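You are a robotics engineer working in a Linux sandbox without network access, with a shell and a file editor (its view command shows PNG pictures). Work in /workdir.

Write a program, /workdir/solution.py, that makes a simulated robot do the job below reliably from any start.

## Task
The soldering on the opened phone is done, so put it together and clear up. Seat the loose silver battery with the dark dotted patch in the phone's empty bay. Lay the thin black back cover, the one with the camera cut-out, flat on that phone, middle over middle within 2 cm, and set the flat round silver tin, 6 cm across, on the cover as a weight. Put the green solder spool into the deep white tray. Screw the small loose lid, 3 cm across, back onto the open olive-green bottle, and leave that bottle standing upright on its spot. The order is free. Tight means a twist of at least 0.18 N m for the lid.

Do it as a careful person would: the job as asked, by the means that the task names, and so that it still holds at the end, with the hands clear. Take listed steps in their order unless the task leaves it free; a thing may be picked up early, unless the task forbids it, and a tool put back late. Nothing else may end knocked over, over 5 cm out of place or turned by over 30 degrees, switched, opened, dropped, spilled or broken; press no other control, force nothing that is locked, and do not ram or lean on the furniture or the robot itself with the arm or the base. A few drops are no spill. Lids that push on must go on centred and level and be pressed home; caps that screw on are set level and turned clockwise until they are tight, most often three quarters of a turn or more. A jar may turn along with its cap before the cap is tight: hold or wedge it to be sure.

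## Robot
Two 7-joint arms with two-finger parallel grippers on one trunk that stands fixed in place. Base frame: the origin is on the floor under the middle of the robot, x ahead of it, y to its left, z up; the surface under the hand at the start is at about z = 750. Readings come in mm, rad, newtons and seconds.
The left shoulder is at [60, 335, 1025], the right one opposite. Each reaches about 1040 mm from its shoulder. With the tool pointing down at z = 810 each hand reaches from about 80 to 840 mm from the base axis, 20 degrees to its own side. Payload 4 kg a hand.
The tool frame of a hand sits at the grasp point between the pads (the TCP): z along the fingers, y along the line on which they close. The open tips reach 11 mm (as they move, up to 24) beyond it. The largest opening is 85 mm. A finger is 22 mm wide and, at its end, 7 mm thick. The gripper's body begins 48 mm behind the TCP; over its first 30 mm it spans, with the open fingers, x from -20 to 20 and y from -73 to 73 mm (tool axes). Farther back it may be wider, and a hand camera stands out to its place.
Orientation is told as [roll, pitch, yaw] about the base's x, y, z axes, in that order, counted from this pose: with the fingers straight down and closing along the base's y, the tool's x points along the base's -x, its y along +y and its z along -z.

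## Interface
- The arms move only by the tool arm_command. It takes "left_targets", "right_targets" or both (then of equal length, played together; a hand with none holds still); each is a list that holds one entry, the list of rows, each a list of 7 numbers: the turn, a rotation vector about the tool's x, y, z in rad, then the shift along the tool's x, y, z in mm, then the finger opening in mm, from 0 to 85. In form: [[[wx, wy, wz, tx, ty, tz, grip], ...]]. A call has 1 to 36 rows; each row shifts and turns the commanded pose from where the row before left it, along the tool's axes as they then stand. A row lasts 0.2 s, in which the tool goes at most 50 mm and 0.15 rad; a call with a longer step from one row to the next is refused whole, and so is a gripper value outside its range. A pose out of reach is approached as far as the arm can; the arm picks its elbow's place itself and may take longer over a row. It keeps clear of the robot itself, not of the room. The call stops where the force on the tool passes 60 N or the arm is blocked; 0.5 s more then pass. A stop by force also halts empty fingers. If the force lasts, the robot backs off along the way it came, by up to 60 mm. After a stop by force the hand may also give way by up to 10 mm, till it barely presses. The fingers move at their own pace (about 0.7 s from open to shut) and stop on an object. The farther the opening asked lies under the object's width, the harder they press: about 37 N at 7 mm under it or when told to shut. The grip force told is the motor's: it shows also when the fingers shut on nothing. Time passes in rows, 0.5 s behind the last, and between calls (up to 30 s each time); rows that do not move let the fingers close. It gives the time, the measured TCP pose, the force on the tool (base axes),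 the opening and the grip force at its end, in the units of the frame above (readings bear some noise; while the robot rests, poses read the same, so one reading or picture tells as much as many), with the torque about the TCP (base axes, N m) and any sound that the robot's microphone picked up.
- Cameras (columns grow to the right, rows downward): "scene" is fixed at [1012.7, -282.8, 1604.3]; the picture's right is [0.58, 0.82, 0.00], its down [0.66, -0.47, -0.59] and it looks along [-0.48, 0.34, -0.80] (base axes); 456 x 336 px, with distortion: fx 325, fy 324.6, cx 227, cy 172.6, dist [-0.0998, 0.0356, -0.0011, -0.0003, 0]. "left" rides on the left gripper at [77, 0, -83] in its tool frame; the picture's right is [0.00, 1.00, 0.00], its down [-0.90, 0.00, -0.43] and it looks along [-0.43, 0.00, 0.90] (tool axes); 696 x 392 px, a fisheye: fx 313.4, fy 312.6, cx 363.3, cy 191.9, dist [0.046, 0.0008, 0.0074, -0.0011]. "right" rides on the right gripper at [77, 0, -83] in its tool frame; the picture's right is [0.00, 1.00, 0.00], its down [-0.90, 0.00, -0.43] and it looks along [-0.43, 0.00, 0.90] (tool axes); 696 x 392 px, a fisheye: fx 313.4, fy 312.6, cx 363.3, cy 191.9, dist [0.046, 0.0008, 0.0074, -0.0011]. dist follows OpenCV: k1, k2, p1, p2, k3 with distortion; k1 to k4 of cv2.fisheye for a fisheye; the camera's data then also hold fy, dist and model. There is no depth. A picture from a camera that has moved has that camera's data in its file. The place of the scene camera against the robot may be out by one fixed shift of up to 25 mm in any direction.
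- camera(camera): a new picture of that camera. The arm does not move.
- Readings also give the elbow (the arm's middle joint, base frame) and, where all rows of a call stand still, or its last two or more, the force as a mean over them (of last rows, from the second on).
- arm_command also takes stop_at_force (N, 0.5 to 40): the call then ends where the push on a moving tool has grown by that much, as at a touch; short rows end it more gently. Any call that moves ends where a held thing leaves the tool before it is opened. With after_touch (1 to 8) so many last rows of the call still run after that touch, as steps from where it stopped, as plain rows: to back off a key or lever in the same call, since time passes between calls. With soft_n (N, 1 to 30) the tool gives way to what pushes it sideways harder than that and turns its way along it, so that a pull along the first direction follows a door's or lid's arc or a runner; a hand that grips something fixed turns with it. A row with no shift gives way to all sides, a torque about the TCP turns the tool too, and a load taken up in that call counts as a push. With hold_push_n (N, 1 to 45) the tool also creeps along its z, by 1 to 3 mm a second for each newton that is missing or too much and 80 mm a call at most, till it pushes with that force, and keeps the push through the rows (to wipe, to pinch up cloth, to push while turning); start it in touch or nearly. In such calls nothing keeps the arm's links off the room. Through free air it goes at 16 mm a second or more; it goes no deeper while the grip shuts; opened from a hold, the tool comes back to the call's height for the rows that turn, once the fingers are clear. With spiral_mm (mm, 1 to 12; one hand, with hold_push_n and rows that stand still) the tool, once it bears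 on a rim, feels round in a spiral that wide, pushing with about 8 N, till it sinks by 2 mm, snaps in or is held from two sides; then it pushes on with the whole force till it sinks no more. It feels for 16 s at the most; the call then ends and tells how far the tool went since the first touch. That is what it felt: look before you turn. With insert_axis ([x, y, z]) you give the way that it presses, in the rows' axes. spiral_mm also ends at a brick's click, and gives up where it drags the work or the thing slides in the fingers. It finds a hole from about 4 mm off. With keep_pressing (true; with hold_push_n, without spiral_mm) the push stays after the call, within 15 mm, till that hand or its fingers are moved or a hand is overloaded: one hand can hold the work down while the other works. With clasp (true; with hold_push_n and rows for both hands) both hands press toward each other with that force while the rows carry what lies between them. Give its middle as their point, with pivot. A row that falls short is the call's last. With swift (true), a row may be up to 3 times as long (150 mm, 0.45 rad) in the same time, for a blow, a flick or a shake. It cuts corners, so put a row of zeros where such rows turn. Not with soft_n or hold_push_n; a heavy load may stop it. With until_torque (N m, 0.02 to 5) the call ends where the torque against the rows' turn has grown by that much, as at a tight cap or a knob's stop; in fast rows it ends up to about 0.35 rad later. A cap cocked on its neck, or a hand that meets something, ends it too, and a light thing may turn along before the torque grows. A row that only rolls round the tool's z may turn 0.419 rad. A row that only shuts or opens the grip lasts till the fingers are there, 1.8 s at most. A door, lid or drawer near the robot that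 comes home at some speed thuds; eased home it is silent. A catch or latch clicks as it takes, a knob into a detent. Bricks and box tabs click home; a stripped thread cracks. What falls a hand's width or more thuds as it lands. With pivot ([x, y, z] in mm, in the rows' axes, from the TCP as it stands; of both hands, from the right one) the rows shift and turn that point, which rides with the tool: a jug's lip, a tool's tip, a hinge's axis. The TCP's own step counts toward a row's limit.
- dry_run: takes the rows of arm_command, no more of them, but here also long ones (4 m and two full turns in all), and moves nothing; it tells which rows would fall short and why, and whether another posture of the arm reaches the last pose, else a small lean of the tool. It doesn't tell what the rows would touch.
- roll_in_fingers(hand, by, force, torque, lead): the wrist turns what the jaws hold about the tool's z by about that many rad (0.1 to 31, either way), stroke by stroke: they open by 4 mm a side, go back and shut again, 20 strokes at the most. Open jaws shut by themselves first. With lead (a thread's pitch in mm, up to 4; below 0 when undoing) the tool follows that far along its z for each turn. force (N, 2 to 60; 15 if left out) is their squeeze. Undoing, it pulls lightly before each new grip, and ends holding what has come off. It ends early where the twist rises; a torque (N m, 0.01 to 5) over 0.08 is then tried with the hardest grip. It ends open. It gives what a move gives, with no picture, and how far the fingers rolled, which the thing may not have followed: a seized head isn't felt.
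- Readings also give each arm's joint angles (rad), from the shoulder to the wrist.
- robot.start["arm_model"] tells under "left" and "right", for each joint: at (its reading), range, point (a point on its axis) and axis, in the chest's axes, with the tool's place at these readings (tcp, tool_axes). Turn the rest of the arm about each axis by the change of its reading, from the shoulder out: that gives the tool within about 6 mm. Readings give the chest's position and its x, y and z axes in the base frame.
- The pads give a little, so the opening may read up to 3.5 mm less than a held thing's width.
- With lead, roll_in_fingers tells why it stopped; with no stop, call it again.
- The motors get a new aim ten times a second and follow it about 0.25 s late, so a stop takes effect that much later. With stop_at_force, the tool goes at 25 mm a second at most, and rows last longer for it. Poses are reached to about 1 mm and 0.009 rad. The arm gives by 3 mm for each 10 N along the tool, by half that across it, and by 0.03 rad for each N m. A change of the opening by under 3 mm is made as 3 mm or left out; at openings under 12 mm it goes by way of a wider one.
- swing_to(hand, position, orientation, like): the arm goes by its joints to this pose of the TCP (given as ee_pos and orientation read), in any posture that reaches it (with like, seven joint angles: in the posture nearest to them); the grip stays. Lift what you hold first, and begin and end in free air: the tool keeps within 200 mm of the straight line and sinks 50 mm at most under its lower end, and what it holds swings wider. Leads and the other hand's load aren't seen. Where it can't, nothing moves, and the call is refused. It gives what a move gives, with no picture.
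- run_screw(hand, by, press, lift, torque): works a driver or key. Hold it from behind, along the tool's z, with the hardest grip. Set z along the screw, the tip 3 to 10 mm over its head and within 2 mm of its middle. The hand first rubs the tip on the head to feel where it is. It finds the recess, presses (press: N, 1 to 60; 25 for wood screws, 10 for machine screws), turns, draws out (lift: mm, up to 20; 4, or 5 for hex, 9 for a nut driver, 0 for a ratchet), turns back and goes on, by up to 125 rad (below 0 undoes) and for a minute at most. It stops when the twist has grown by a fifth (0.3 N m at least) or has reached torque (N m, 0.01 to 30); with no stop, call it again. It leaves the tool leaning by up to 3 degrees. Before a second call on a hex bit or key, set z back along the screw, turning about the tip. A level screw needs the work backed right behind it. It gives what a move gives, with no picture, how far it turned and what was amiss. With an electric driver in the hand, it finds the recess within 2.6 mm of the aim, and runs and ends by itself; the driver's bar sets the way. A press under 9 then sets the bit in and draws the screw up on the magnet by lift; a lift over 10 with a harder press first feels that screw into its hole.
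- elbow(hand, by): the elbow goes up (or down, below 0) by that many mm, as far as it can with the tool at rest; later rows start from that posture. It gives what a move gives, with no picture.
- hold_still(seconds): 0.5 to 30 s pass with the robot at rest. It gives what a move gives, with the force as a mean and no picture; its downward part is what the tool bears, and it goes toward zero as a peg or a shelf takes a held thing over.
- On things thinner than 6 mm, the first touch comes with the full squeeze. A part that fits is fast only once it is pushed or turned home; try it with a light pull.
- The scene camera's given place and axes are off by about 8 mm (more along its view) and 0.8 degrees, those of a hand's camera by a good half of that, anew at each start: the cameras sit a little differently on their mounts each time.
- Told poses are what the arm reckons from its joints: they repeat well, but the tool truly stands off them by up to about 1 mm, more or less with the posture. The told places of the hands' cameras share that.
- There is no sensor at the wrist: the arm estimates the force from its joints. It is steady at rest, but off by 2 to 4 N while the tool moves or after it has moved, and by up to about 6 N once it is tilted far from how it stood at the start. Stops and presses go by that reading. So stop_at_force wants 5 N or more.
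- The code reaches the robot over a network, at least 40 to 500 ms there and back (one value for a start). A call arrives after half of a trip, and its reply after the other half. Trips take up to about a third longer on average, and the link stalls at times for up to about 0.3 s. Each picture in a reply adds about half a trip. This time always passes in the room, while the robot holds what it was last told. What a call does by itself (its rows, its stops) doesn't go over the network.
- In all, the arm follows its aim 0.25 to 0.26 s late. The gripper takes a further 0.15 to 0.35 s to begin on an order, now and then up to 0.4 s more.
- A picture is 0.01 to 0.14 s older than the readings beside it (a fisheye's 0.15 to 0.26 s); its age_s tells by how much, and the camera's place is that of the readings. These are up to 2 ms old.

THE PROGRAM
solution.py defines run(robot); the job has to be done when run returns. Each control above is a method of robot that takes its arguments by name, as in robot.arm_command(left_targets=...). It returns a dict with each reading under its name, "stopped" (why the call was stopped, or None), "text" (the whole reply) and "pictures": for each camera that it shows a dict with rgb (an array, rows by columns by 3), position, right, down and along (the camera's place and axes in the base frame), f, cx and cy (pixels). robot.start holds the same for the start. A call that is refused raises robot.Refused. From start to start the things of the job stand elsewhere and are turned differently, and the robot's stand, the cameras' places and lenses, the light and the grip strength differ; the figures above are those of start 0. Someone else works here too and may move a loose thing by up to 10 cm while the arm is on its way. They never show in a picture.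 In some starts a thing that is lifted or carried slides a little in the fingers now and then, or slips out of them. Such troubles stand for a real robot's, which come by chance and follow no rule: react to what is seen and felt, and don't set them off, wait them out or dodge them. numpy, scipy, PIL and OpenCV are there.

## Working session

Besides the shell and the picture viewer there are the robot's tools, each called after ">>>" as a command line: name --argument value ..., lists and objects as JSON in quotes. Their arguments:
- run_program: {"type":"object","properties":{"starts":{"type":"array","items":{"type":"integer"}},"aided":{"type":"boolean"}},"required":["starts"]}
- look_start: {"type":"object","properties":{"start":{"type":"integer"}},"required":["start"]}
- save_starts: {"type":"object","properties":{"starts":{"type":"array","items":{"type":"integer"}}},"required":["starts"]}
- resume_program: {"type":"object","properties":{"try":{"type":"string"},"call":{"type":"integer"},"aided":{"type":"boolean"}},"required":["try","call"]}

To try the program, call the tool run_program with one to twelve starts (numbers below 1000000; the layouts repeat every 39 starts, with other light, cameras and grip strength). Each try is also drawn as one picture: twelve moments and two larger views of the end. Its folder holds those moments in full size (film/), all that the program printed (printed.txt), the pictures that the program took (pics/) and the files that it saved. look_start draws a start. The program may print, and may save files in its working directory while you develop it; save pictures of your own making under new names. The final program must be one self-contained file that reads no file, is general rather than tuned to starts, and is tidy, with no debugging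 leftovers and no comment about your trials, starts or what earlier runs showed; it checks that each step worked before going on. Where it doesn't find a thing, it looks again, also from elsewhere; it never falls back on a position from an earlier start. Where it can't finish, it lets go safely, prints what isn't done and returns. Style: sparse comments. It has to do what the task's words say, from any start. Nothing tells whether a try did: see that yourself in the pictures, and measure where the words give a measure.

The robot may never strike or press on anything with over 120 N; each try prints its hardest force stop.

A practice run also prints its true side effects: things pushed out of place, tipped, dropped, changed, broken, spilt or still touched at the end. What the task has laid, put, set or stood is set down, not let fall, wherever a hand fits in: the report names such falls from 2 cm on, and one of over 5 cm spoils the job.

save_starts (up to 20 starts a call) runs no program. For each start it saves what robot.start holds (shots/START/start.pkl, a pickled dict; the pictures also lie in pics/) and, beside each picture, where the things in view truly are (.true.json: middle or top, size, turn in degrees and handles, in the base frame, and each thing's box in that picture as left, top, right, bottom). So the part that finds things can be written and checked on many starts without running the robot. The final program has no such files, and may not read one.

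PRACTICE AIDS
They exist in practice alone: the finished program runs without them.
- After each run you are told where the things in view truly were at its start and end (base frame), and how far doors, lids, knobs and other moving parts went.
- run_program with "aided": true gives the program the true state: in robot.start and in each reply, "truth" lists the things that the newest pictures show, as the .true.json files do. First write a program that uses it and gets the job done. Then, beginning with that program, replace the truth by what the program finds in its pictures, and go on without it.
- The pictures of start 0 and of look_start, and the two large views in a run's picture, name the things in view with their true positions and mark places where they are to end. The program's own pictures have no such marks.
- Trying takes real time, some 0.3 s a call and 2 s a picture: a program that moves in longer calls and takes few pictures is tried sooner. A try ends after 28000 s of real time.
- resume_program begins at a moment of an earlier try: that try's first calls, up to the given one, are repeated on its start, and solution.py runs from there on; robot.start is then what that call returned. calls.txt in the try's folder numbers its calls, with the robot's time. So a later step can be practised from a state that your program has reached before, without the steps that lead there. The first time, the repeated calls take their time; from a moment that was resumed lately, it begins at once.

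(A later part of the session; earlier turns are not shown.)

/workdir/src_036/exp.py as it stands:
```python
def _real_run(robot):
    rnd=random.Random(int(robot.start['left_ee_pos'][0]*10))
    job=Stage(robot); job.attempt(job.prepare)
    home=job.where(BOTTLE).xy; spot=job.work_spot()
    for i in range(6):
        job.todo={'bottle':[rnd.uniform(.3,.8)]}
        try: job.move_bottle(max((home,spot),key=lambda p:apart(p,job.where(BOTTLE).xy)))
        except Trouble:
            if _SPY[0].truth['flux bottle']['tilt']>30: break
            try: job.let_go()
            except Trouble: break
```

>>> resume_program --try "042_start133" --call 239 --aided true

```text
start 133: the program ran to its end; ended at 453 s after 40 calls; force stops 0; side effects: flux bottle tipped; flux bottle was pushed out of place; picture: runs/045_start133/film.png
truly, at the start (base frame, mm): phone battery middle [613.0, 217.0, 754.0], turned -116.0 degrees; phone battery bay top [424.0, -55.0, 755.0], turned -90.0 degrees; back cover middle [550.0, 53.0, 765.0], turned -85.0 degrees; opened phone middle [424.0, -37.0, 756.0], turned -90.0 degrees; alcohol pad tin middle [788.0, -17.0, 757.0], turned -129.0 degrees; solder spool middle [510.0, 191.0, 765.0], turned 145.0 degrees; white tray top [729.0, -183.0, 753.0], turned -90.0 degrees; flux bottle middle [923.0, -51.0, 791.0], turned -167.0 degrees; lamp head middle [471.0, -280.0, 1115.0], turned to -0.0 degrees (shut 0.0, open 50.0); gooseneck lamp middle [511.0, -331.0, 947.0], turned -90.0 degrees; precision screwdriver middle [459.0, -183.0, 762.0], turned 15.0 degrees; tweezers middle [470.0, -178.0, 755.0], turned -130.0 degrees; tweezers leg middle [478.0, -175.0, 755.0], turned to -0.0 degrees (shut 0.0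, open 4.0); opening pick middle [501.0, -104.0, 753.0], turned -123.0 degrees; crumpled tissue middle [554.0, -122.0, 763.0]; silicone repair mat middle [507.0, -77.0, 753.0], turned -90.0 degrees
truly, at the end (base frame, mm): phone battery bay top [424.0, -56.0, 755.0], turned -90.0 degrees; back cover middle [424.0, -37.0, 762.0], turned -90.0 degrees; opened phone middle [424.0, -37.0, 756.0], turned -90.0 degrees; alcohol pad tin middle [422.0, -38.0, 770.0], turned -129.0 degrees; solder spool middle [727.0, -183.0, 767.0], turned -169.0 degrees; white tray top [729.0, -183.0, 753.0], turned -90.0 degrees; flux bottle middle [706.0, 30.0, 776.0], turned -77.0 degrees; phone case middle [512.0, 56.0, 758.0], turned -85.0 degrees; sim card holder middle [498.0, 65.0, 755.0], turned -85.0 degrees; holder jaw middle [615.0, 33.0, 767.0], slid to -0.0 (shut 0.0, open 35.0); board holder middle [615.0, 74.0, 764.0], turned -90.0 degrees; desolder wick reel middle [640.0, 42.0, 766.0], turned -88.0 degrees; sim card middle [618.0, -4.0, 753.0], turned -98.0 degrees; rosin pot middle [629.0, -32.0, 758.0], turned -90.0 degrees; connector bracket middle [437.0, 192.0, 753.0], turned 25.0 degrees; connector bracket middle [433.0, 204.0, 753.0], turned -140.0 degrees
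truly, parts that move: lamp head turns from 0 (shut) to 50 (open) degrees: -0 at the start, -0 to -0 on the way, -0 at the end; tweezers leg turns from 0 (shut) to 4 (open) degrees: -0 at the start, -0 to -0 on the way, -0 at the end; holder jaw slides from 0 (shut) to 35 (open) mm: -0 at the start, -0 to -0 on the way, -0 at the end; secondary mouse button turns from 0 (shut) to 2 (open) degrees: -0 at the start, -0 to -0 on the way, -0 at the end; primary mouse button turns from 0 (shut) to 2 (open) degrees: -0 at the start, -0 to -0 on the way, -0 at the end; mouse wheel turns from 0 (shut) to 360 (open) degrees: -0 at the start, -0 to -0 on the way, -0 at the end; heating plate switch slides from 0 (shut) to 8 (open) mm: -0 at the start, -0 to -0 on the way, -0 at the end; heat dial turns from 0 (shut) to 180 (open) degrees: 0 at the start, 0 to 0 on the way, 0 at the end
Traceback (most recent call last):
  File "solution.py", line 1387, in run
    try: _real_run(rb)
         ~~~~~~~~~^^^^
  File "solution.py", line 1398, in _real_run
    print(job.attempt(job.close_bottle),job.attempt(job.return_bottle))
          ~~~~~~~~~~~^^^^^^^^^^^^^^^^^^
  File "solution.py", line 1383, in attempt
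    def attempt(s,step): _note('=====',step.__name__); return super().attempt(step)
                                                              ~~~~~~~~~~~~~~~^^^^^^
  File "solution.py", line 1312, in attempt
    step()
    ~~~~^^
  File "solution.py", line 1281, in close_bottle
    self.fetch_bottle()
    ~~~~~~~~~~~~~~~~~^^
  File "solution.py", line 1183, in fetch_bottle
    if not (workable(self.where(self.bottle).xy) and workable(self.over_bottle().xy)):
                     ~~~~~~~~~~^^^^^^^^^^^^^
  File "solution.py", line 688, in where
    return self.known.get(shape.name) or self.search(shape)
                                         ~~~~~~~~~~~^^^^^^^
  File "solution.py", line 723, in search
    if shape is self.bottle and self.note(FALLEN, locate(FALLEN, views, *area), 0.92):
                                                  ~~~~~~^^^^^^^^^^^^^^^^^^^^^^
  File "solution.py", line 1374, in locate
    def locate(shape,views,*a,**k): return _rep(shape,views,_locate(shape,views,*a,**k),'LOC')
                                           ~~~~^^^^^^^^^^^^^^^^^^^^^^^^^^^^^^^^^^^^^^^^^^^^^^^
  File "solution.py", line 1376, in _rep
    t=_SPY[0].truth.get(_NAMES[shape.name]); e=''
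                        ~~~~~~^^^^^^^^^^^^
KeyError: 'fallen bottle'
t 452.7
```

```bash
cd /workdir && cat src/dev.py && cat src/exp.py && cat mk.sh && wc -l src/*.py
```

```text
import pickle as _pk, traceback as _tb, sys as _sys
_real_run = run
_NAMES={'battery':'phone battery','phone':'opened phone','cover':'back cover','lid':'lid','tin':'alcohol pad tin','spool':'solder spool','bottle':'flux bottle','tray':'white tray'}
_TRACE=[]
def _note(*a): _TRACE.append(' '.join(str(x) for x in a))
class Spy:
    def __init__(s,rb): s.rb=rb; s.start=rb.start; s.Refused=rb.Refused; s.log=[('start',{},rb.start)]; s.truth={}; s.t=0; s.upd(rb.start)
    def upd(s,r):
        s.t=r.get('t',s.t)
        for t in r.get('truth',[]):
            if not (t['name']=='lid' and t['centre'][0]>900): s.truth[t['name']]=t
    def __getattr__(s,n):
        f=getattr(s.rb,n)
        def g(**k):
            r=f(**k); s.log.append((n,k,r)); s.upd(r)
            fr=_sys._getframe(1); names=[]
            while fr:
                if fr.f_code.co_name not in('call','send','g','attempt','chain','run','<module>','_run_code','_run_module_as_main'): names.append(fr.f_code.co_name)
                fr=fr.f_back
                if len(names)>3: break
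            if n=='camera': _note(len(s.log)-1,'  pic',names[1:3])
            else:
                h=k.get('hand') or ('left' if 'left_targets' in k else 'right')
                _note(len(s.log)-1,'t%.0f'%s.t,h[0],'<'.join(names[:3]),r[h+'_ee_pos'],'F',r[h+'_wrist_force'],'g',r[h+'_finger_gap'],'q',np.round(r[h+'_joint angles'],1).tolist() if n!='arm_command' else '',(r['stopped'] or '')[:70],r.get('fingers rolled',''),r.get('strokes',''),*['SOUND '+str(b) for a,b in r.items() if 'sound' in a or 'heard' in a or 'micro' in a])
            return r
        return g
_SPY=[None]
_locate=locate
_settle=settle
def settle(shape,views,f): return _rep(shape,views,_settle(shape,views,f),'SET')
def locate(shape,views,*a,**k): return _rep(shape,views,_locate(shape,views,*a,**k),'LOC')
def _rep(shape,views,f,tag):
    t=_SPY[0].truth.get(_NAMES[shape.name]); e=''
    if t: c=t.get('top',t.get('centre')); e='err %s %.1f ztrue %s tilt %s'%(np.round(f.xy-c[:2],1),np.degrees(wrap(f.yaw-rad(t.get('yaw',0)))) if shape.period else 0,t.get('foot_top_z'),t.get('tilt'))
    _note('     '+tag,shape.name,len(views),'%.2f'%f.score,np.round(f.xy,1),'%.1f z%.1f'%(np.degrees(f.yaw),f.z),np.round(np.degrees(f.lean)) if f.lean.any() else '',e,'LOW' if f.score<shape.enough+.05 else '')
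    return f
_Job=Job
class Job(_Job):
    def __init__(s,rb): super().__init__(rb); _SPY.append(s)
    def attempt(s,step): _note('=====',step.__name__); return super().attempt(step)
    def let_go(s): _note('!!!!! let_go',_sys.exc_info()[1]); return super().let_go()
def run(robot):
    rb=_SPY[0]=Spy(robot)
    try: _real_run(rb)
    except Exception: _tb.print_exc()
    print('t',rb.t)
    _pk.dump(rb.log,open('log.pkl','wb')); open('trace.txt','w').write('\n'.join(_TRACE))
    j=_SPY[-1]; _pk.dump((j.mount,j.white),open('cal.pkl','wb'))
def _real_run(robot):
    job=Job(robot); job.left.set_grip(85); job.left.go(at(job.left.pos,HIGH+40)); job.attempt(job.prepare)
    job.homes['bottle']=Find(np.array([922.,-52]),0.,BOTTLE.top)
    job.homes['lid']=Find(np.array([410.,100]),0.,LID.top)
    job.known.pop('lid',None); job.overview=[]+job.overview
    Job.lookalike=lambda s,f: apart(f.xy,(653,286))>30 and apart(f.xy,(410,100))>30
    print(job.attempt(job.close_bottle),job.attempt(job.return_bottle))
cd /workdir/src; cat a_head.py b_view.py c_find.py d_arm.py e_job.py > ../final.py; if [ "$1" = final ]; then cp ../final.py ../solution.py; else cat ../final.py dev.py > ../solution.py; fi; python -c "compile(open('/workdir/solution.py').read(),'s','exec')"; wc -l ../final.py
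   66 src/a_head.py
  112 src/b_view.py
  267 src/c_find.py
  120 src/d_arm.py
   50 src/dev.py
  776 src/e_job.py
    7 src/exp.py
   17 src/stage.py
   28 src/x_collect.py
   15 src/x_lid.py
 1458 total
```

```bash
cd /workdir && cat src/e_job.py
```

```text
# Finger openings; the tips' best and greatest height over the ground; least tilt; the load's lift and step a row.
Grasp = collections.namedtuple("Grasp", "width wide shut spare limit tilt lift pace", defaults=[30])
Hold = collections.namedtuple("Hold", "shape yaw tilt depth ahead")
Miss = collections.namedtuple("Miss", "thing heading doubt")
GRASPS = {"battery": Grasp(65, 75, 56, -0.4, 6, 0, 46), "cover": Grasp(74, 84, 70, 0.2, 6, 0, 44),
          "lid": Grasp(31.5, 48, 0, 2, 10, 0, 48), "tin": Grasp(60, 78, 45, 1.5, 7, 20, 52),
          "spool": Grasp(50, 68, 35, 3, 13, 20, 64), "bottle": Grasp(51.5, 85, 42, 27, 27, 50, 38, 14)}
# The point looked at, heading, tilt and distance.
SURVEY = [((510, 220), -140, 15, 290), ((450, -10), -45, 3, 280), ((760, -120), -35, 32, 330),
          ((850, 80), -15, 42, 330), ((790, 280), 0, 30, 330), ((540, 140), 65, 22, 290)]
HIGH = TABLE + 145
BAY = 18.7
# Half the turn of a stroke on the lid; within it the left hand stays clear of the right one's camera.
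SWEEP = rad(46)


def viewpoint(xy, heading, tilt, distance):
    axes = frame(heading, tilt)
    return at(xy, TABLE) - axes @ (np.array([-0.33, 0, 0.944]) * distance + CAMERA)


def overreach(point, heading, tilt):
    """How awkward a pose is for the left arm; over 100 it is at or past the arm's limits."""
    stretch = np.linalg.norm(point - frame(heading, tilt)[:, 2] * WRIST - SHOULDER["left"])
    spin = np.degrees(abs(wrap(heading - bearing(point))))
    return 5 * max(stretch - 700, 310 - stretch, 0) + 10 * max(spin - 152, 0)


def hand_balls(point, heading, tilt, gap):
    """Centres and radii of balls that wrap the hand."""
    balls = [(0, 0, -90, 52), (0, 0, -135, 50), (81, 0, -93, 20)]
    for side in (-1, 1):
        balls += [(0, side * (gap / 2 + 3), 6, 12), (0, side * (gap / 2 + 8), -22, 17), (0, side * 50, -58, 24)]
    balls = np.array(balls)
    return point + balls[:, :3] @ frame(heading, tilt).T, balls[:, 3]


def workable(xy):
    """Whether both hands reach a bottle there well."""
    reach = np.linalg.norm(xy[..., :2] - SHOULDER["left"][:2], axis=-1)
    return (reach > 470) & (reach < 680) & (xy[..., 1] > 140) & (xy[..., 1] < 300)


def blank(views, shape, find):
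    for view in views:
        view.hide(raised(find.xy + ring(shape.radius + 4)[:, :2], find.z))


def aligned(thing, xy, yaw, shift, turn):
    return apart(thing.xy, xy) < shift and abs(wrap(thing.yaw - yaw)) < turn


class Job:
    def __init__(self, robot):
        self.robot = robot
        readings = dict(robot.start)
        self.left, self.right = Arm(robot, "left", readings), Arm(robot, "right", readings)
        self.mount, self.white = np.zeros(6), np.ones(3)
        self.shots, self.overview = [], []
        self.known, self.homes, self.misses = {}, {}, collections.defaultdict(list)
        self.hold = self.rim = None
        self.bottle, self.turned, self.lid_misfits = BOTTLE, 0.0, False

    # Looking

    def snap(self, keep=False):
        shot = self.robot.camera(camera="left")["pictures"]["left"], self.left.gap
        if keep:
            self.shots.append(shot)
        return View(*shot, self.mount, self.white)

    def recalibrate(self):
        self.mount = calibrate([View(*shot) for shot in self.shots])
        return [View(*shot, self.mount, self.white) for shot in self.shots]

    def survey(self, offset=0.0):
        views = []
        for xy, heading, tilt, distance in SURVEY:
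            heading, tilt = rad(heading + offset), rad(tilt)
            self.fly(viewpoint(xy, heading, tilt, distance), heading, tilt, 85)
            views.append(self.snap(keep=not self.overview))
        return views

    def prepare(self):
        self.right.go(self.right.pos + [0, 60, 20], grip=30)
        self.park_right()
        xy, heading, tilt, distance = SURVEY[0]
        self.left.swing(viewpoint(xy, rad(heading), rad(tilt), distance) + 60 * UP, rad(heading), rad(tilt))
        table = [view.sample(grid((860, 120), (90, 200), 5, TABLE)) for view in self.survey()]
        self.white = np.median(np.concatenate([colours[seen] for colours, seen in table]), axis=0)
        self.overview = self.recalibrate()
        for shape in (BOTTLE, TRAY, SPOOL, PHONE, BATTERY, COVER, TIN, LID):
            self.note(shape, locate(shape, self.overview))
        if "lid" in self.known and self.lookalike(self.known["lid"]):
            del self.known["lid"]

    def note(self, shape, find, strictness=1.0):
        """Keep and give a find that is good enough."""
        if find.score < strictness * shape.enough:
            return None
        self.known[shape.name] = find
        return find

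    def confirm(self, shape, view, expected, half=14):
        """The thing's pose if the view shows it close to the expected one."""
        find = locate(shape, [view.levelled(expected)], expected.xy, (half, half), expected.z)
        return self.note(shape, find._replace(lean=expected.lean), 0.85)

    def look_round(self, xy):
        views = []
        for side in (-1, 1):
            heading, point = bearing(xy) - 0.5 * side, xy + 65 * side * unit(bearing(xy) + np.pi / 2)
            tilt = min(rad(np.arange(5, 65, 5)),
                       key=lambda t: overreach(viewpoint(point, heading, t, 280), heading, t) + 20 * abs(t - 0.35))
            self.fly(viewpoint(point, heading, tilt, 280), heading, tilt, 85)
            views.append(self.snap())
        return views

    def where(self, shape):
        """The thing's last known pose; if there is none, it is looked for anew."""
        return self.known.get(shape.name) or self.search(shape)

    def lookalike(self, lid):
        """Whether a find for the lid is the cover's camera ring, or something that was there before the lid got lost."""
        cover, home = self.known.get("cover"), self.homes.get("lid")
        if cover and apart(lid.xy, spread(LENSES, cover.xy, cover.yaw)[0]) < 14:
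            return True
        earlier = locate(LID._replace(looks=lambda look: [1.0]), self.overview, lid.xy, (4, 4), lid.z)
        return home and apart(lid.xy, home.xy) > 30 and earlier.score > 0.6 * lid.score

    def best_find(self, shape, views, area):
        if shape.name in ("phone", "tray", "bottle", "fallen bottle"):
            return locate(shape, views, *area)
        for _ in range(4):
            finds = [locate(shape, views, *area, z=TABLE + shape.height + rise) for rise in (1, 9, 17)]
            find = max((settle(shape, views, find) for find in finds), key=lambda find: find.score)
            if shape is not LID or not self.lookalike(find):
                return find
            blank(views, shape, find)
        return find._replace(score=0.0)

    def search(self, shape, near=None):
        """Look for a thing that may lie anywhere, also on others: first round `near`, then all over.

        Places that have twice been cause for doubt count only in the last look."""
        forms = (BOTTLE, CAPPED) if shape is self.bottle and "lid" in self.homes else (shape,)
        doubts = [miss.thing for miss in self.misses[shape.name] if miss.doubt]
        decoys = [a for a, b in itertools.combinations(doubts, 2) if apart(a.xy, b.xy) < 20]
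        self.known.pop(shape.name, None)
        for offset in (20, -20) if near is None else (0, 20, -20):
            views, area = (self.survey(offset), ()) if offset else (self.look_round(near), (near, (170, 170)))
            for decoy in decoys if offset >= 0 else []:
                blank(views, shape, decoy)
            find, form = max(((self.best_find(form, views, area), form) for form in forms), key=lambda pair: pair[0].score)
            if not self.note(form, find, 0.92 if offset else 1.0):
                if shape is self.bottle and self.note(FALLEN, locate(FALLEN, views, *area), 0.92):
                    raise Trouble("the bottle has fallen over")
                continue
            if form is not shape:
                self.bottle = form
                raise Trouble(f"the bottle turns out to be {'open' if form is BOTTLE else 'capped'}")
            return find
        raise Missing(f"the {shape.name} was not found")

    def visit(self, shape, pose_for, gap, keep=False):
        """Bring the open hand over the thing, following it if it has been moved."""
        thing = self.where(shape)
        for _ in range(4):
            (point, heading, tilt), seen = pose_for(thing), None
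            with contextlib.suppress(Trouble, self.robot.Refused):
                self.fly(point - 70 * frame(heading, tilt)[:, 2], heading, tilt, gap)
                seen = self.confirm(shape, self.snap(keep), thing)
            turn = wrap(seen.yaw - thing.yaw) if seen and shape.period else 0.0
            if seen and abs(turn) < 0.2:
                return seen, wrap(heading + turn), tilt
            if not seen:
                self.misses[shape.name].append(Miss(thing, heading, True))
            thing = seen or self.search(shape, thing.xy)
        raise Trouble(f"the {shape.name} could not be made out from close by")

    # Choosing poses and ways

    def posts(self, but):
        """Upright cylinders (x, y, radius, top) that the hand has to keep off."""
        posts = [(0, 0, 0, 0)]
        if "bottle" in self.known and but.name != "bottle":
            posts += [(*self.known["bottle"].xy, 26, TABLE + 66), (*self.known["bottle"].xy, 16, TABLE + 88)]
        if "tray" in self.known:
            tray = self.known["tray"]
            posts += [(*xy, 3, tray.z) for xy in spread(TRAY.edges[::3], tray.xy, tray.yaw)]
        return np.array(posts)

    def strain(self, shape, point, heading, tilt, bottom=np.inf):
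        """The cost of a pose: reach, and nearness of the hand and of a load with its underside at `bottom`."""
        posts = self.posts(shape)
        centres, radii = hand_balls(point, heading, tilt, GRASPS[shape.name].wide)
        level = np.maximum(np.linalg.norm(centres[:, None, :2] - posts[:, :2], axis=2) - posts[:, 2], 0)
        room = (np.hypot(level, np.maximum(centres[:, 2:] - posts[:, 3], 0)) - radii[:, None]).min()
        for x, y, radius, _ in posts[posts[:, 3] > bottom - min(shape.height, 25)]:
            room = min(room, apart(point, (x, y)) - radius - shape.radius - 8)
        return overreach(point, heading, tilt) + 8 * max(14 - room, 0)

    def clutter(self, shape, xy, headings):
        """For each heading, how unlike the free ground the places of the fingers look."""
        wide = GRASPS[shape.name].wide
        around = band(wide / 2 + 2, wide / 2 + 24)
        points = raised(around + xy, TABLE + 4)
        odd = np.ones(len(points))
        for view in best_views(self.overview, at(xy, TABLE), wide)[:2]:
            colours, seen = view.sample(points[None])
            change = np.sqrt(colours[0]) - np.median(np.sqrt(colours[0]), axis=0)
            odd = np.minimum(odd, np.where(seen[0], 0.5 * abs(change.mean(axis=1)) + 2 * np.ptp(change, axis=1), 1))
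        weights = np.sin(np.arctan2(around[:, 1], around[:, 0]) - np.array(headings)[:, None]) ** 10
        return 300 * (weights @ odd) / weights.sum(axis=1)

    def misses_at(self, shape, xy):
        """The headings with which the thing was missed about there."""
        return [miss.heading for miss in self.misses[shape.name] if apart(miss.thing.xy, xy) < 20]

    def free_heading(self, shape, point, tilt, picking=False):
        """Cost and heading of the best way to face a round thing."""
        headings = bearing(point) + rad(np.arange(-130, 131, 10))
        costs = np.array([self.strain(shape, point, h, tilt) + 12 * abs(h - bearing(point)) for h in headings])
        if picking:
            costs += self.clutter(shape, point[:2], headings)
            for heading in self.misses_at(shape, point):
                costs += 80 * np.cos(headings - heading) ** 8
        return costs.min(), headings[costs.argmin()]

    def grasp_pose(self, shape, thing, goal):
        """The pose for taking the thing that also allows setting it down at `goal`."""
        grasp, options = GRASPS[shape.name], []
        for tilt in rad(np.arange(grasp.tilt, 71, 4)):
            rise = grasp.spare + tip_depth(grasp.width, tilt) - shape.height
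            here, there = at(thing.xy, thing.z + rise), at(goal.xy, goal.z + rise)
            if shape.period:
                for heading, signed in itertools.product((thing.yaw, thing.yaw + np.pi), (tilt, -tilt)):
                    end = heading + goal.yaw - thing.yaw
                    cost = self.strain(shape, here, heading, signed) + self.strain(shape, there, end, signed)
                    turn = abs(wrap(heading - bearing(here)) - wrap(end - bearing(there)))
                    options.append((cost + 3 * turn + 300 * tilt, here, heading, signed))
            else:
                cost, heading = self.free_heading(shape, here, tilt, picking=True)
                options.append((cost + self.free_heading(shape, there, tilt)[0] + 100 * tilt, here, heading, tilt))
        return min(options, key=lambda option: option[0])[1:]

    def heading_for(self, goal):
        """The heading with which to set the load down at `goal`."""
        if self.hold.shape.period:
            return goal.yaw - self.hold.yaw
        return self.free_heading(self.hold.shape, at(goal.xy, goal.z + self.hold.depth), self.hold.tilt)[1]

    def route(self, goal, heading, bottom):
        """Points to carry the load through: straight, round the bottle or over it; the bottle keeps to bare table."""
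        arm, shape = self.left, self.hold.shape
        routes = [[goal], [at(arm.pos, goal[2] + 60), goal + 60 * UP, goal]]
        if "bottle" in self.known:
            for radius, angle in itertools.product((110, 150), rad(np.arange(0, 360, 15))):
                via = self.known["bottle"].xy + radius * unit(angle)
                if via[0] < max(arm.pos[0], goal[0]):
                    routes.append([at(via, goal[2]), goal])
        untidy = untidiness(self.overview, 45) if shape is self.bottle else lambda places: 0 * places[:, 0]

        def cost(points):
            poses = list(arm.poses(points, 20, heading))
            worst = max(self.strain(shape, point, *angles[:2], bottom + point[2] - goal[2]) for point, angles in poses)
            length = np.linalg.norm(np.diff([arm.pos, *points], axis=0), axis=1).sum()
            return worst + length * (0.3 + 3 * untidy(np.array([point for point, _ in poses])).mean())

        return min(routes, key=cost)

    # Moving

    def park_right(self):
        self.right.swing([730, -190, 1240], rad(12), rad(62))

    def fly(self, point, heading, tilt, gap):
        """Take the empty left hand to a pose, above everything on the table."""
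        arm = self.left
        if apart(arm.pos, point) > 30 or abs(wrap(heading - arm.heading)) + abs(tilt - arm.tilt) > 0.3:
            if arm.pos[2] < HIGH - 10:
                arm.go(at(arm.pos, HIGH))
            above = at(point, max(point[2], HIGH))
            if not arm.twisted:
                with contextlib.suppress(Trouble):
< truncated lines 288-448 >
... = self.left, self.hold
        with contextlib.suppress(Trouble):
            self.release_bottle()
        if self.holding():
            try:
                home = self.homes[hold.shape.name]
                self.carry(home.xy, self.heading_for(home))
                self.set_down(home)
                return
            except Trouble:
                if self.holding():
                    arm.touch(arm.pos, TABLE + hold.shape.height + hold.depth)
        self.hold = None
        arm.set_grip(min(85, max(arm.gap + 10, GRASPS[hold.shape.name].wide if hold else 0)))
        if arm.pos[2] < HIGH:
            self.draw_back(85)
        if hold:
            self.search(hold.shape, arm.pos[:2])

    # The steps

    def in_tray(self, spool):
        tray = self.where(TRAY)
        return (abs(spread((spool.xy - tray.xy)[None], (0, 0), -tray.yaw)) < (80, 36)).all() and spool.z < tray.z + 6

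    def stow_spool(self):
        tray = self.where(TRAY)
        if self.in_tray(self.where(SPOOL)):
            return
        goal = Find(tray.xy, 0.0, TABLE + 3 + SPOOL.height)
        self.pick(SPOOL, goal)
        for _ in range(3):
            heading = self.heading_for(goal)
            self.carry(goal.xy - 70 * unit(heading), heading)
            view = self.look_past()
            tray = self.confirm(TRAY, view, tray, 120)
            if not tray:
                self.known.pop("tray")
                raise Trouble("the tray is not where it was")
            goal, moved = goal._replace(xy=tray.xy), apart(goal.xy, tray.xy)
            if moved < 15:
                break
        self.carry(goal.xy, heading)
        self.set_down(goal)
        self.check_place(TRAY, 30)
        if not self.in_tray(self.check_place(SPOOL, 25)):
            raise Trouble("the spool does not stand in the tray")

    def inspect_phone(self):
        def pose_for(phone):
            heading = min((phone.yaw, phone.yaw + np.pi), key=lambda h: abs(wrap(h - bearing(phone.xy))))
            return at(phone.xy, phone.z), heading, 0.0

        keep = len(self.shots) <= len(SURVEY)
        phone = self.visit(PHONE, pose_for, 85, keep)[0]
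        return keep and self.confirm(PHONE, self.recalibrate()[-1], phone) or phone

    def lay(self, shape, goal):
        self.pick(shape, goal)
        heading = self.heading_for(goal)
        self.carry_round(goal.xy - self.hold.ahead * unit(heading), heading)
        self.look_past()
        return self.set_down(goal)

    def seat_battery(self):
        phone, top = self.inspect_phone(), np.inf
        bay = Find(phone.xy + BAY * unit(phone.yaw), phone.yaw, phone.z)
        if not aligned(self.where(BATTERY), bay.xy, bay.yaw, 25, 0.3):
            self.rim = np.clip(self.lay(BATTERY, bay._replace(z=phone.z + 4)), phone.z - 1, phone.z + 2)
        elif self.rim is None:
            self.rim = self.probe(phone.xy - 72 * unit(phone.yaw), phone.z, self.left.heading)
            phone = self.inspect_phone()
        for _ in range(5):
            view = self.snap()
            phone = self.confirm(PHONE, view, phone) or self.search(PHONE, phone.xy)
            bay = Find(phone.xy + BAY * unit(phone.yaw), phone.yaw, phone.z)
            battery = self.confirm(BATTERY, view, bay, 30) or self.search(BATTERY, bay.xy)
            if not aligned(battery, bay.xy, bay.yaw, 25, 0.3):
                raise Trouble("the battery is not at the bay")
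            if top < self.rim + 1 and aligned(battery, bay.xy, bay.yaw, 2, 0.04):
                return
            top = self.nudge(battery, bay, rub=4)
        raise Trouble("the battery does not sink into the bay")

    def lay_cover(self):
        phone, cover = self.known["phone"], self.where(COVER)
        goal = Find(phone.xy, phone.yaw, phone.z + COVER.height)
        if not aligned(cover, goal.xy, goal.yaw, 30, 0.5):
            self.lay(COVER, goal)
            cover = self.check_place(COVER, 30)
        for _ in range(3):
            if aligned(cover, goal.xy, goal.yaw, 8, 0.12):
                return
            if not aligned(cover, goal.xy, goal.yaw, 30, 0.5):
                break
            self.nudge(cover, goal)
            cover = self.check_place(COVER, 30)
        raise Trouble("the cover is not squarely on the phone")

    def weigh_cover(self):
        self.lay_cover()
        phone, cover = self.known["phone"], self.known["cover"]
        goal = Find(cover.xy, 0.0, cover.z + TIN.height)
        self.pick(TIN, goal)
        heading = self.heading_for(goal)
        self.carry(goal.xy - 45 * unit(heading), heading)
        cover = self.confirm(COVER, self.look_past(), cover, 30)
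        if not cover or not aligned(cover, phone.xy, phone.yaw, 12, 0.2):
            self.known.pop("cover")
            raise Trouble("the cover has shifted")
        self.carry(goal.xy, heading)
        self.set_down(goal)
        if apart(self.check_place(TIN).xy, goal.xy) > 14:
            raise Trouble("the tin is not on the cover")

    def work_spot(self):
        """The plainest patch of the table that both hands reach well."""
        untidy = untidiness(self.look_round(np.array([630, 220])), 45)
        places = grid((630, 220), (170, 140), 2, TABLE).reshape(-1, 3)
        places = places[workable(places)]
        return places[np.argmin(untidy(places) + 0.0001 * np.linalg.norm(places[:, :2] - (640, 210), axis=1)), :2]

    def move_bottle(self, xy):
        goal = Find(xy, 0.0, self.bottle.top)
        self.pick(self.bottle, goal)
        self.carry(xy, self.heading_for(goal))
        self.set_down(goal)
        if apart(self.check_place(self.bottle).xy, xy) > 12:
            raise Trouble("the bottle does not stand where it was set")

    def stand_bottle_up(self):
        """Grip a fallen bottle across its body, lift it while the hand makes a quarter turn, and set it down."""
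        if FALLEN.name not in self.known:
            return
        arm, goal = self.left, Find(self.work_spot(), 0.0, self.bottle.top)

        def upright(tilt):
            return tilt - np.copysign(np.pi / 2, tilt)

        def pose_for(fallen):
            point = at(fallen.xy, fallen.z)
            poses = [(fallen.yaw + np.pi * (tilt > 0), tilt) for tilt in rad(np.arange(-55, 56, 10))]
            return point, *min(poses, key=lambda pose: self.strain(self.bottle, point, *pose)
                               + self.free_heading(self.bottle, at(goal.xy, TABLE + 35), upright(pose[1]))[0])

        fallen, heading, tilt = self.visit(FALLEN, pose_for, 85)
        arm.go(at(fallen.xy, fallen.z + 4), angles=(heading, tilt), step=5, stop_at_force=10)
        arm.set_grip(GRASPS["bottle"].shut)
        self.hold = Hold(self.bottle, 0.0, upright(tilt), 35 - self.bottle.height, 0.0)
        del self.known[FALLEN.name]
        self.check_hold()
        self.carry(goal.xy, self.heading_for(goal))
        self.set_down(goal)
        self.check_place(self.bottle)

    def beside_bottle(self, distance=105):
        """A place and heading from which the left hand faces the bottle across the right hand's way."""
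        xy = self.known["bottle"].xy
        heading = bearing(xy, "right") - np.pi / 2
        return xy - distance * unit(heading), heading

    def over_bottle(self):
        """The bottle's top as seen from straight above."""
        def pose_for(top):
            xy, heading = self.beside_bottle(55)
            return at(xy, top.z - 20), heading, 0.0

        return self.visit(self.bottle, pose_for, 50)[0]

    def fetch_bottle(self):
        if not (workable(self.where(self.bottle).xy) and workable(self.over_bottle().xy)):
            self.move_bottle(self.work_spot())

    def steady_bottle(self):
        """Take hold of the bottle with the right hand, while the left one watches; gives the bottle's top."""
        left, right, top = self.left, self.right, self.known["bottle"]
        angles = bearing(top.xy, "right"), rad(72)
        axis = frame(*angles)[:, 2]
        point = at(top.xy, TABLE + 52) - 9 * axis
        right.swing(point - 100 * axis + 130 * UP, *angles)
        right.go(point - 70 * axis, angles=angles, grip=85)
        left.go(at(left.aim, HIGH), at(self.beside_bottle(55)[0], HIGH), step=30, pause=True)
        self.close_in(right, point, angles)
        right.set_grip(30)
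        top = self.confirm(self.bottle, self.snap(), top)
        if not top or not right.spans(GRASPS["bottle"].width):
            raise Trouble("the right hand did not get hold of the bottle")
        left.go(at(top.xy, left.aim[2]), angles=(angles[0] + SWEEP,))
        return top

    def release_bottle(self):
        left, right = self.left, self.right
        if right.pos[2] > HIGH + 100:
            return
        if not self.holding():
            left.set_grip(max(left.gap + 4, 50))
        try:
            left.go(at(left.pos, HIGH + 10), step=15)
            left.go(at(self.beside_bottle()[0], HIGH + 10))
        finally:
            right.set_grip(85)
            back = right.aim - 75 * right.axes[:, 2]
            right.go(back, back + 130 * UP, step=25)
            self.park_right()

    def turn_lid_over(self):
        """Pass the lid from hand to hand, which turns it over, and set it down where it first lay."""
        left, right, home, grasp = self.left, self.right, self.homes["lid"], GRASPS["lid"]
        self.pick(LID, home)
        across, reach = np.array([0, 1, 0]), tip_depth(grasp.width) - LID.height / 2
        giving, taking = (rad(-90), rad(90) + self.hold.tilt, rad(15)), rad([90, 90, 75])
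        left.go(at(left.pos, HIGH), step=20)
        for _ in range(2):
            left.go([600, 200, 1150], angles=giving, step=20, pause=True)
        middle = left.pos - (LID.height / 2 + self.hold.depth) * across
        right.set_grip(grasp.wide)
        try:
            right.swing(middle - 100 * across, *taking, like=[0.2, 0.8, -0.1, 1.4, -1.7, 1.3, 0.85])
            self.check_hold()
            right.go(middle - reach * across, angles=taking, step=5, pause=True, stop_at_force=8)
            right.set_grip(grasp.shut)
            if not right.spans(grasp.width):
                right.set_grip(grasp.wide)
                raise Trouble("the right hand did not get hold of the lid")
            left.set_grip(grasp.wide)
            self.hold, self.known["lid"], self.lid_misfits = None, home, False
        finally:
            left.go(left.aim + 150 * across, angles=giving, step=20)
            right.swing(at(home.xy, HIGH + 40), bearing(home.xy, "right"), 0.0)
            if right.spans(grasp.width):
                right.go(at(home.xy, home.z + 45), step=20)
                right.touch(home.xy, home.z + reach - LID.height / 2)
                right.set_grip(grasp.wide)
                right.go(at(home.xy, HIGH + 40), step=25)
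            self.park_right()
            left.go(at(left.pos, HIGH + 60), angles=(0.0, 0.0), step=20)

    def start_lid(self):
        """With the right hand on the bottle, set the lid down onto the start of the thread."""
        arm, bottle, home = self.left, self.known["bottle"], self.homes.get("lid")
        # A lid that has slipped may lie aslant: lay it on level ground first.
        if home and apart(self.where(LID).xy, home.xy) > 12:
            self.lay(LID, home)
            self.check_place(LID)
        self.pick(LID, bottle)
        self.carry_round(*self.beside_bottle())
        mouth = self.steady_bottle()
        rim = mouth.z + LID.height + self.hold.depth
        for shift in ((0, 0), (3, 0), (-3, 0), (0, 3), (0, -3)):
            arm.go(at(mouth.xy + shift, rim + 12), step=20)
            self.check_hold()
            sunk = max(arm.touch(mouth.xy + shift, rim - 3) - 2.5, rim - 3.3)
            for feel in ({}, {"spiral_mm": 5}):
                if not feel or arm.pos[2] > sunk:
                    arm.send([STILL] * 5, hold_push_n=10, **feel)
            self.check_hold()
            if arm.pos[2] < sunk or arm.send(arm.rows([arm.pos + 14 * UP], 2.0), stop_at_force=10) and self.holding():
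                self.hold, self.bottle, self.turned = None, CAPPED, 0.0
                self.known["bottle"] = mouth._replace(z=mouth.z + 3.5)
                return
        self.lid_misfits = True
        raise Trouble("the lid does not find the thread")

    def close_bottle(self):
        arm = self.left
        self.stand_bottle_up()
        if self.lid_misfits:
            self.turn_lid_over()
        self.fetch_bottle()
        if self.bottle is BOTTLE:
            self.start_lid()
        else:
            xy, heading = self.beside_bottle()
            self.fly(at(xy, HIGH), heading, 0.0, 46)
            self.steady_bottle()
        top = self.known["bottle"]
        for _ in range(9):
            if arm.gap > 40:
                arm.go(at(top.xy, top.z + 15), angles=(bearing(top.xy, "right") + SWEEP, 0.0), grip=46, step=10)
            stopped = arm.call("roll_in_fingers", hand="left", by=2 * SWEEP, force=20, torque=0.3, lead=3) or ""
            self.turned += arm.readings["fingers rolled"]
            stuck = "torque asked for" in stopped and arm.readings["fingers rolled"] < 0.2
            if arm.gap < 25 or (stuck and self.turned < 2.5):
                break
            if stuck:
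                self.release_bottle()
                return
        raise Trouble("the lid does not come tight")

    def return_bottle(self):
        self.stand_bottle_up()
        home = self.homes.get("bottle")
        if home and apart(self.where(self.bottle).xy, home.xy) > 12:
            self.move_bottle(home.xy)

    def attempt(self, step):
        patience = 12
        while patience > 0:
            try:
                step()
                return True
            except (Trouble, self.robot.Refused) as trouble:
                print(f"{step.__name__}: {trouble}")
                patience -= 5 if isinstance(trouble, Missing) else 1
                with contextlib.suppress(Trouble, self.robot.Refused):
                    self.let_go()
        return False

    def chain(self, *steps):
        """Do steps that build on each other; gives what is left undone."""
        for index, (step, _) in enumerate(steps):
            if not self.attempt(step):
                return [aim for _, aim in steps[index:]]
        return []


def run(robot):
    job = Job(robot)
    if not job.attempt(job.prepare):
        print("Nothing is done: the table could not be surveyed.")
        return
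    undone = job.chain((job.stow_spool, "spool into the tray"))
    undone += job.chain((job.seat_battery, "battery into its bay"), (job.lay_cover, "cover onto the phone"),
                        (job.weigh_cover, "tin onto the cover"))
    undone += job.chain((job.close_bottle, "lid tight on the bottle"))
    undone += job.chain((job.return_bottle, "bottle back on its spot"))
    with contextlib.suppress(Trouble, robot.Refused):
        job.left.go(at(job.left.pos, HIGH + 30))
    print("Not done: " + "; ".join(undone) if undone else "All done.")
```

```bash
cd /workdir && sed -n 282,455p src/e_job.py
```

```text
        if apart(arm.pos, point) > 30 or abs(wrap(heading - arm.heading)) + abs(tilt - arm.tilt) > 0.3:
            if arm.pos[2] < HIGH - 10:
                arm.go(at(arm.pos, HIGH))
            above = at(point, max(point[2], HIGH))
            if not arm.twisted:
                with contextlib.suppress(Trouble):
                    arm.go(above, angles=(heading, tilt), grip=gap)
            if arm.twisted or np.linalg.norm(arm.pos - above) > 10:
                with contextlib.suppress(Trouble):
                    arm.go(at(arm.pos, max(arm.pos[2], HIGH + 40)))
                arm.swing(above + 40 * UP, heading, tilt)
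        arm.go(point, angles=(heading, tilt), grip=gap, pause=True)

    def holding(self):
        return self.hold is not None and self.left.spans(GRASPS[self.hold.shape.name].width)

    def check_hold(self):
        if not self.holding():
            raise Trouble(f"the {self.hold.shape.name} is not in the fingers")

    def close_in(self, arm, point, angles):
        """Bring open fingers round the bottle in short, watched steps: it tips easily."""
        top = self.known["bottle"]
        for back in (46, 23, 0):
            seen = self.confirm(self.bottle, self.snap(), top)
            if not seen or apart(seen.xy, top.xy) > 7:
                raise Trouble("the bottle has been moved")
            arm.go(point - back * frame(*angles)[:, 2], angles=angles, step=5, stop_at_force=8)

    def grip(self, shape, thing, tilt, top, ahead=0.0):
        """Shut the fingers on a thing whose top is at `top` between them and whose middle lies `ahead` of them."""
        self.left.set_grip(GRASPS[shape.name].shut)
        self.hold = Hold(shape, thing.yaw - self.left.heading, tilt, self.left.pos[2] - top, ahead)
        if self.holding():
            self.homes.setdefault(shape.name, thing)
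            self.misses[shape.name].clear()
        return self.holding()

    def feel_over(self, shape, thing, heading):
        """A flat thing's pose with its height felt: pictures give that only roughly."""
        top = self.probe(thing.xy, thing.z + 2, heading)
        self.draw_back(GRASPS[shape.name].wide)
        return thing._replace(z=top - 11 * np.linalg.norm(thing.lean))

    def pick(self, shape, goal):
        """Take a thing that is to go to `goal`; for a low one the fingers first feel for the ground.

        A flat thing is tried in turn at its middle and at its higher end, and with the hand rolled either way."""
        arm, grasp, slack = self.left, GRASPS[shape.name], 2.5
        thing, heading, tilt = self.visit(shape, lambda seen: self.grasp_pose(shape, seen, goal), grasp.wide)
        missed = len(self.misses_at(shape, thing.xy)) if shape.period else 0
        if missed or (shape.period and shape.name in self.homes):
            thing, slack = self.feel_over(shape, thing, heading), 0.5
        slant, slope = thing.lean @ unit(heading), thing.lean @ unit(heading - np.pi / 2)
        angles = heading, tilt + slope, slant * (abs(slant) > 0.1) + np.copysign(0.07, slant) * (0, 1, -1)[missed % 3]
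        out = np.copysign(shape.edges[:, 0].max() - 22, slope) * ((missed + (abs(slope) > 0.05)) % 2)
        top, rise = thing.z + out * slope, grasp.spare + tip_depth(grasp.width, tilt)
        xy = thing.xy + out * unit(heading) + (rise - shape.height) * tipped(thing.lean)[:2, 2]
        ground, depth = top - shape.height, tip_depth(arm.gap, tilt)
        if shape is self.bottle:
            self.close_in(arm, at(xy, ground + rise), angles)
            self.grip(shape, thing, tilt, top)
            return self.check_hold()
        arm.go(at(xy, top + depth + 30), angles=angles, step=20)
        felt = arm.touch(xy, ground + depth, angles) - depth
        blocked = felt > ground + grasp.limit
        if not blocked:
            # The second grip goes lower, so that a finger slides off any rim that it rests on.
            for level in sorted({max(felt, ground - slack), np.clip(felt, ground - slack - 3.5, ground)}, reverse=True):
                arm.go(at(xy, level + rise), angles=angles)
                if self.grip(shape, thing, tilt, max(top, level + shape.height - slack), -out):
                    return
                arm.set_grip(grasp.wide)
        self.hold = None
        self.draw_back(85)
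        self.misses[shape.name].append(Miss(thing, heading, not shape.period))
        if shape.period and (blocked or missed > 1):
            self.make_room(thing, grasp.width / 2 + 19, heading)
        self.search(shape, thing.xy)
        raise Trouble(f"the fingers did not get round the {shape.name}")

    def carry(self, xy, heading):
        arm, grasp = self.left, GRASPS[self.hold.shape.name]
        level = TABLE + grasp.lift + self.hold.shape.height + self.hold.depth
        arm.go(at(arm.pos, level), step=15)
        self.check_hold()
        way = self.route(at(xy, level), heading, TABLE + grasp.lift)
        arm.go(*way, angles=(heading, self.hold.tilt), step=grasp.pace, pause=True)
        self.check_hold()

    def carry_round(self, xy, heading):
        """Carry a small load round the open case under the cover, out of which it could hardly be got back."""
        cover = self.homes.get("cover") or self.known.get("cover")
        near, far = sorted((self.left.pos[:2], xy), key=lambda point: point[0])
        if cover and near[0] < cover.xy[0] - 60 and near[1] < cover.xy[1] + 70 < far[1]:
            self.carry((near[0], cover.xy[1] + 130), heading)
        self.carry(xy, heading)

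    def look_past(self):
        """A view without the load; where that sits in the fingers is noted."""
        arm, (shape, yaw, _, depth, ahead), view = self.left, self.hold, self.snap()
        load = Find(arm.pos[:2] + ahead * unit(arm.heading), arm.heading + yaw, arm.pos[2] - depth)
        if shape.period:
            seen = locate(shape, [view], load.xy, (14, 14), load.z)
            if seen.score > 0.6 and abs(wrap(seen.yaw - load.yaw)) < 0.1:
                load, ahead = seen, (seen.xy - arm.pos[:2]) @ unit(arm.heading)
                self.hold = self.hold._replace(yaw=seen.yaw - arm.heading, ahead=ahead)
        outline = spread(shape.edges[:, :2] + 3 * unit(shape.edges[:, 2]).T, load.xy, load.yaw)
        view.hide(np.vstack([raised(outline, load.z - drop) for drop in (0, shape.height)]))
        return view

    def set_down(self, goal):
        """Lower the load till it rests, open and draw back; gives the height of the tips at the touch."""
        arm, (shape, _, tilt, depth, ahead) = self.left, self.hold
        grasp, heading = GRASPS[shape.name], self.heading_for(goal) if shape.period else arm.heading
        xy = goal.xy - ahead * unit(heading)
        arm.go(at(xy, min(arm.pos[2], goal.z + depth + 30)), angles=(heading, tilt), step=20)
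        level = arm.touch(xy, goal.z + depth, (heading, tilt))
        self.check_hold()
        sure = abs(level - depth - goal.z) < 5
        self.known[shape.name], self.hold = goal._replace(z=level - depth, score=float(sure)), None
        arm.set_grip(min(grasp.width + 8, grasp.wide))
        self.draw_back(grasp.wide)
        return level - tip_depth(grasp.width, tilt)

    def draw_back(self, gap):
        arm = self.left
        arm.go(arm.pos + 14 * UP, arm.pos - 70 * arm.axes[:, 2], step=20)
        arm.go(arm.pos, grip=gap, pause=True)

    def check_place(self, shape, half=14):
        """Where the thing is that the hand has just left; a doubtful height is measured anew."""
        left = self.known[shape.name]
        return left.score and self.confirm(shape, self.snap(), left, half) or self.search(shape, left.xy)

    def probe(self, xy, z, heading):
        """The height of the surface at `xy`, felt with the fingers nearly shut."""
        arm, depth = self.left, tip_depth(20)
        above = at(xy, z + depth + 30)
        arm.go(at(arm.pos, max(arm.pos[2], above[2])), above, angles=(heading, 0.0), grip=20, step=20)
        return arm.touch(xy, z + depth) - depth

    def make_room(self, thing, distance, heading):
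        """Draw a flat thing away from the side on which the ground is higher."""
        sides = [distance * unit(heading + turn) for turn in rad([90, -90])]
        lower = min(sides, key=lambda side: self.probe(thing.xy + side, thing.z, heading))
        self.nudge(thing, thing._replace(xy=thing.xy + 0.4 * lower))

    def nudge(self, thing, goal, rub=0):
        """Press on a flat thing and draw it to `goal`, rubbing it round by `rub` there; gives the height of its top."""
        arm, depth = self.left, tip_depth(20)
        heading = min((thing.yaw, thing.yaw + np.pi), key=lambda h: abs(wrap(h - arm.heading)))
        if apart(arm.pos, thing.xy) > 30 or arm.pos[2] > HIGH:
            self.fly(at(thing.xy, thing.z + 70), heading, 0.0, 20)
        level = self.probe(thing.xy, thing.z, heading) + depth - 4
        arm.go(at(thing.xy, level), at(goal.xy, level), angles=(heading + wrap(goal.yaw - thing.yaw),), step=2,
               stop_at_force=40)
        if rub:
            star = [goal.xy + rub * out * unit(goal.yaw + angle) for angle in rad([0, 90, 180, 270]) for out in (1, 0)]
            arm.go(*[at(xy, level) for xy in star], step=2.1)
        top = self.probe(goal.xy, goal.z - 2, arm.heading)
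        self.draw_back(85)
        return top

    def let_go(self):
        """After trouble: put the load back, free both hands and find what was lost."""
        arm, hold = self.left, self.hold
        with contextlib.suppress(Trouble):
            self.release_bottle()
        if self.holding():
            try:
                home = self.homes[hold.shape.name]
                self.carry(home.xy, self.heading_for(home))
                self.set_down(home)
```

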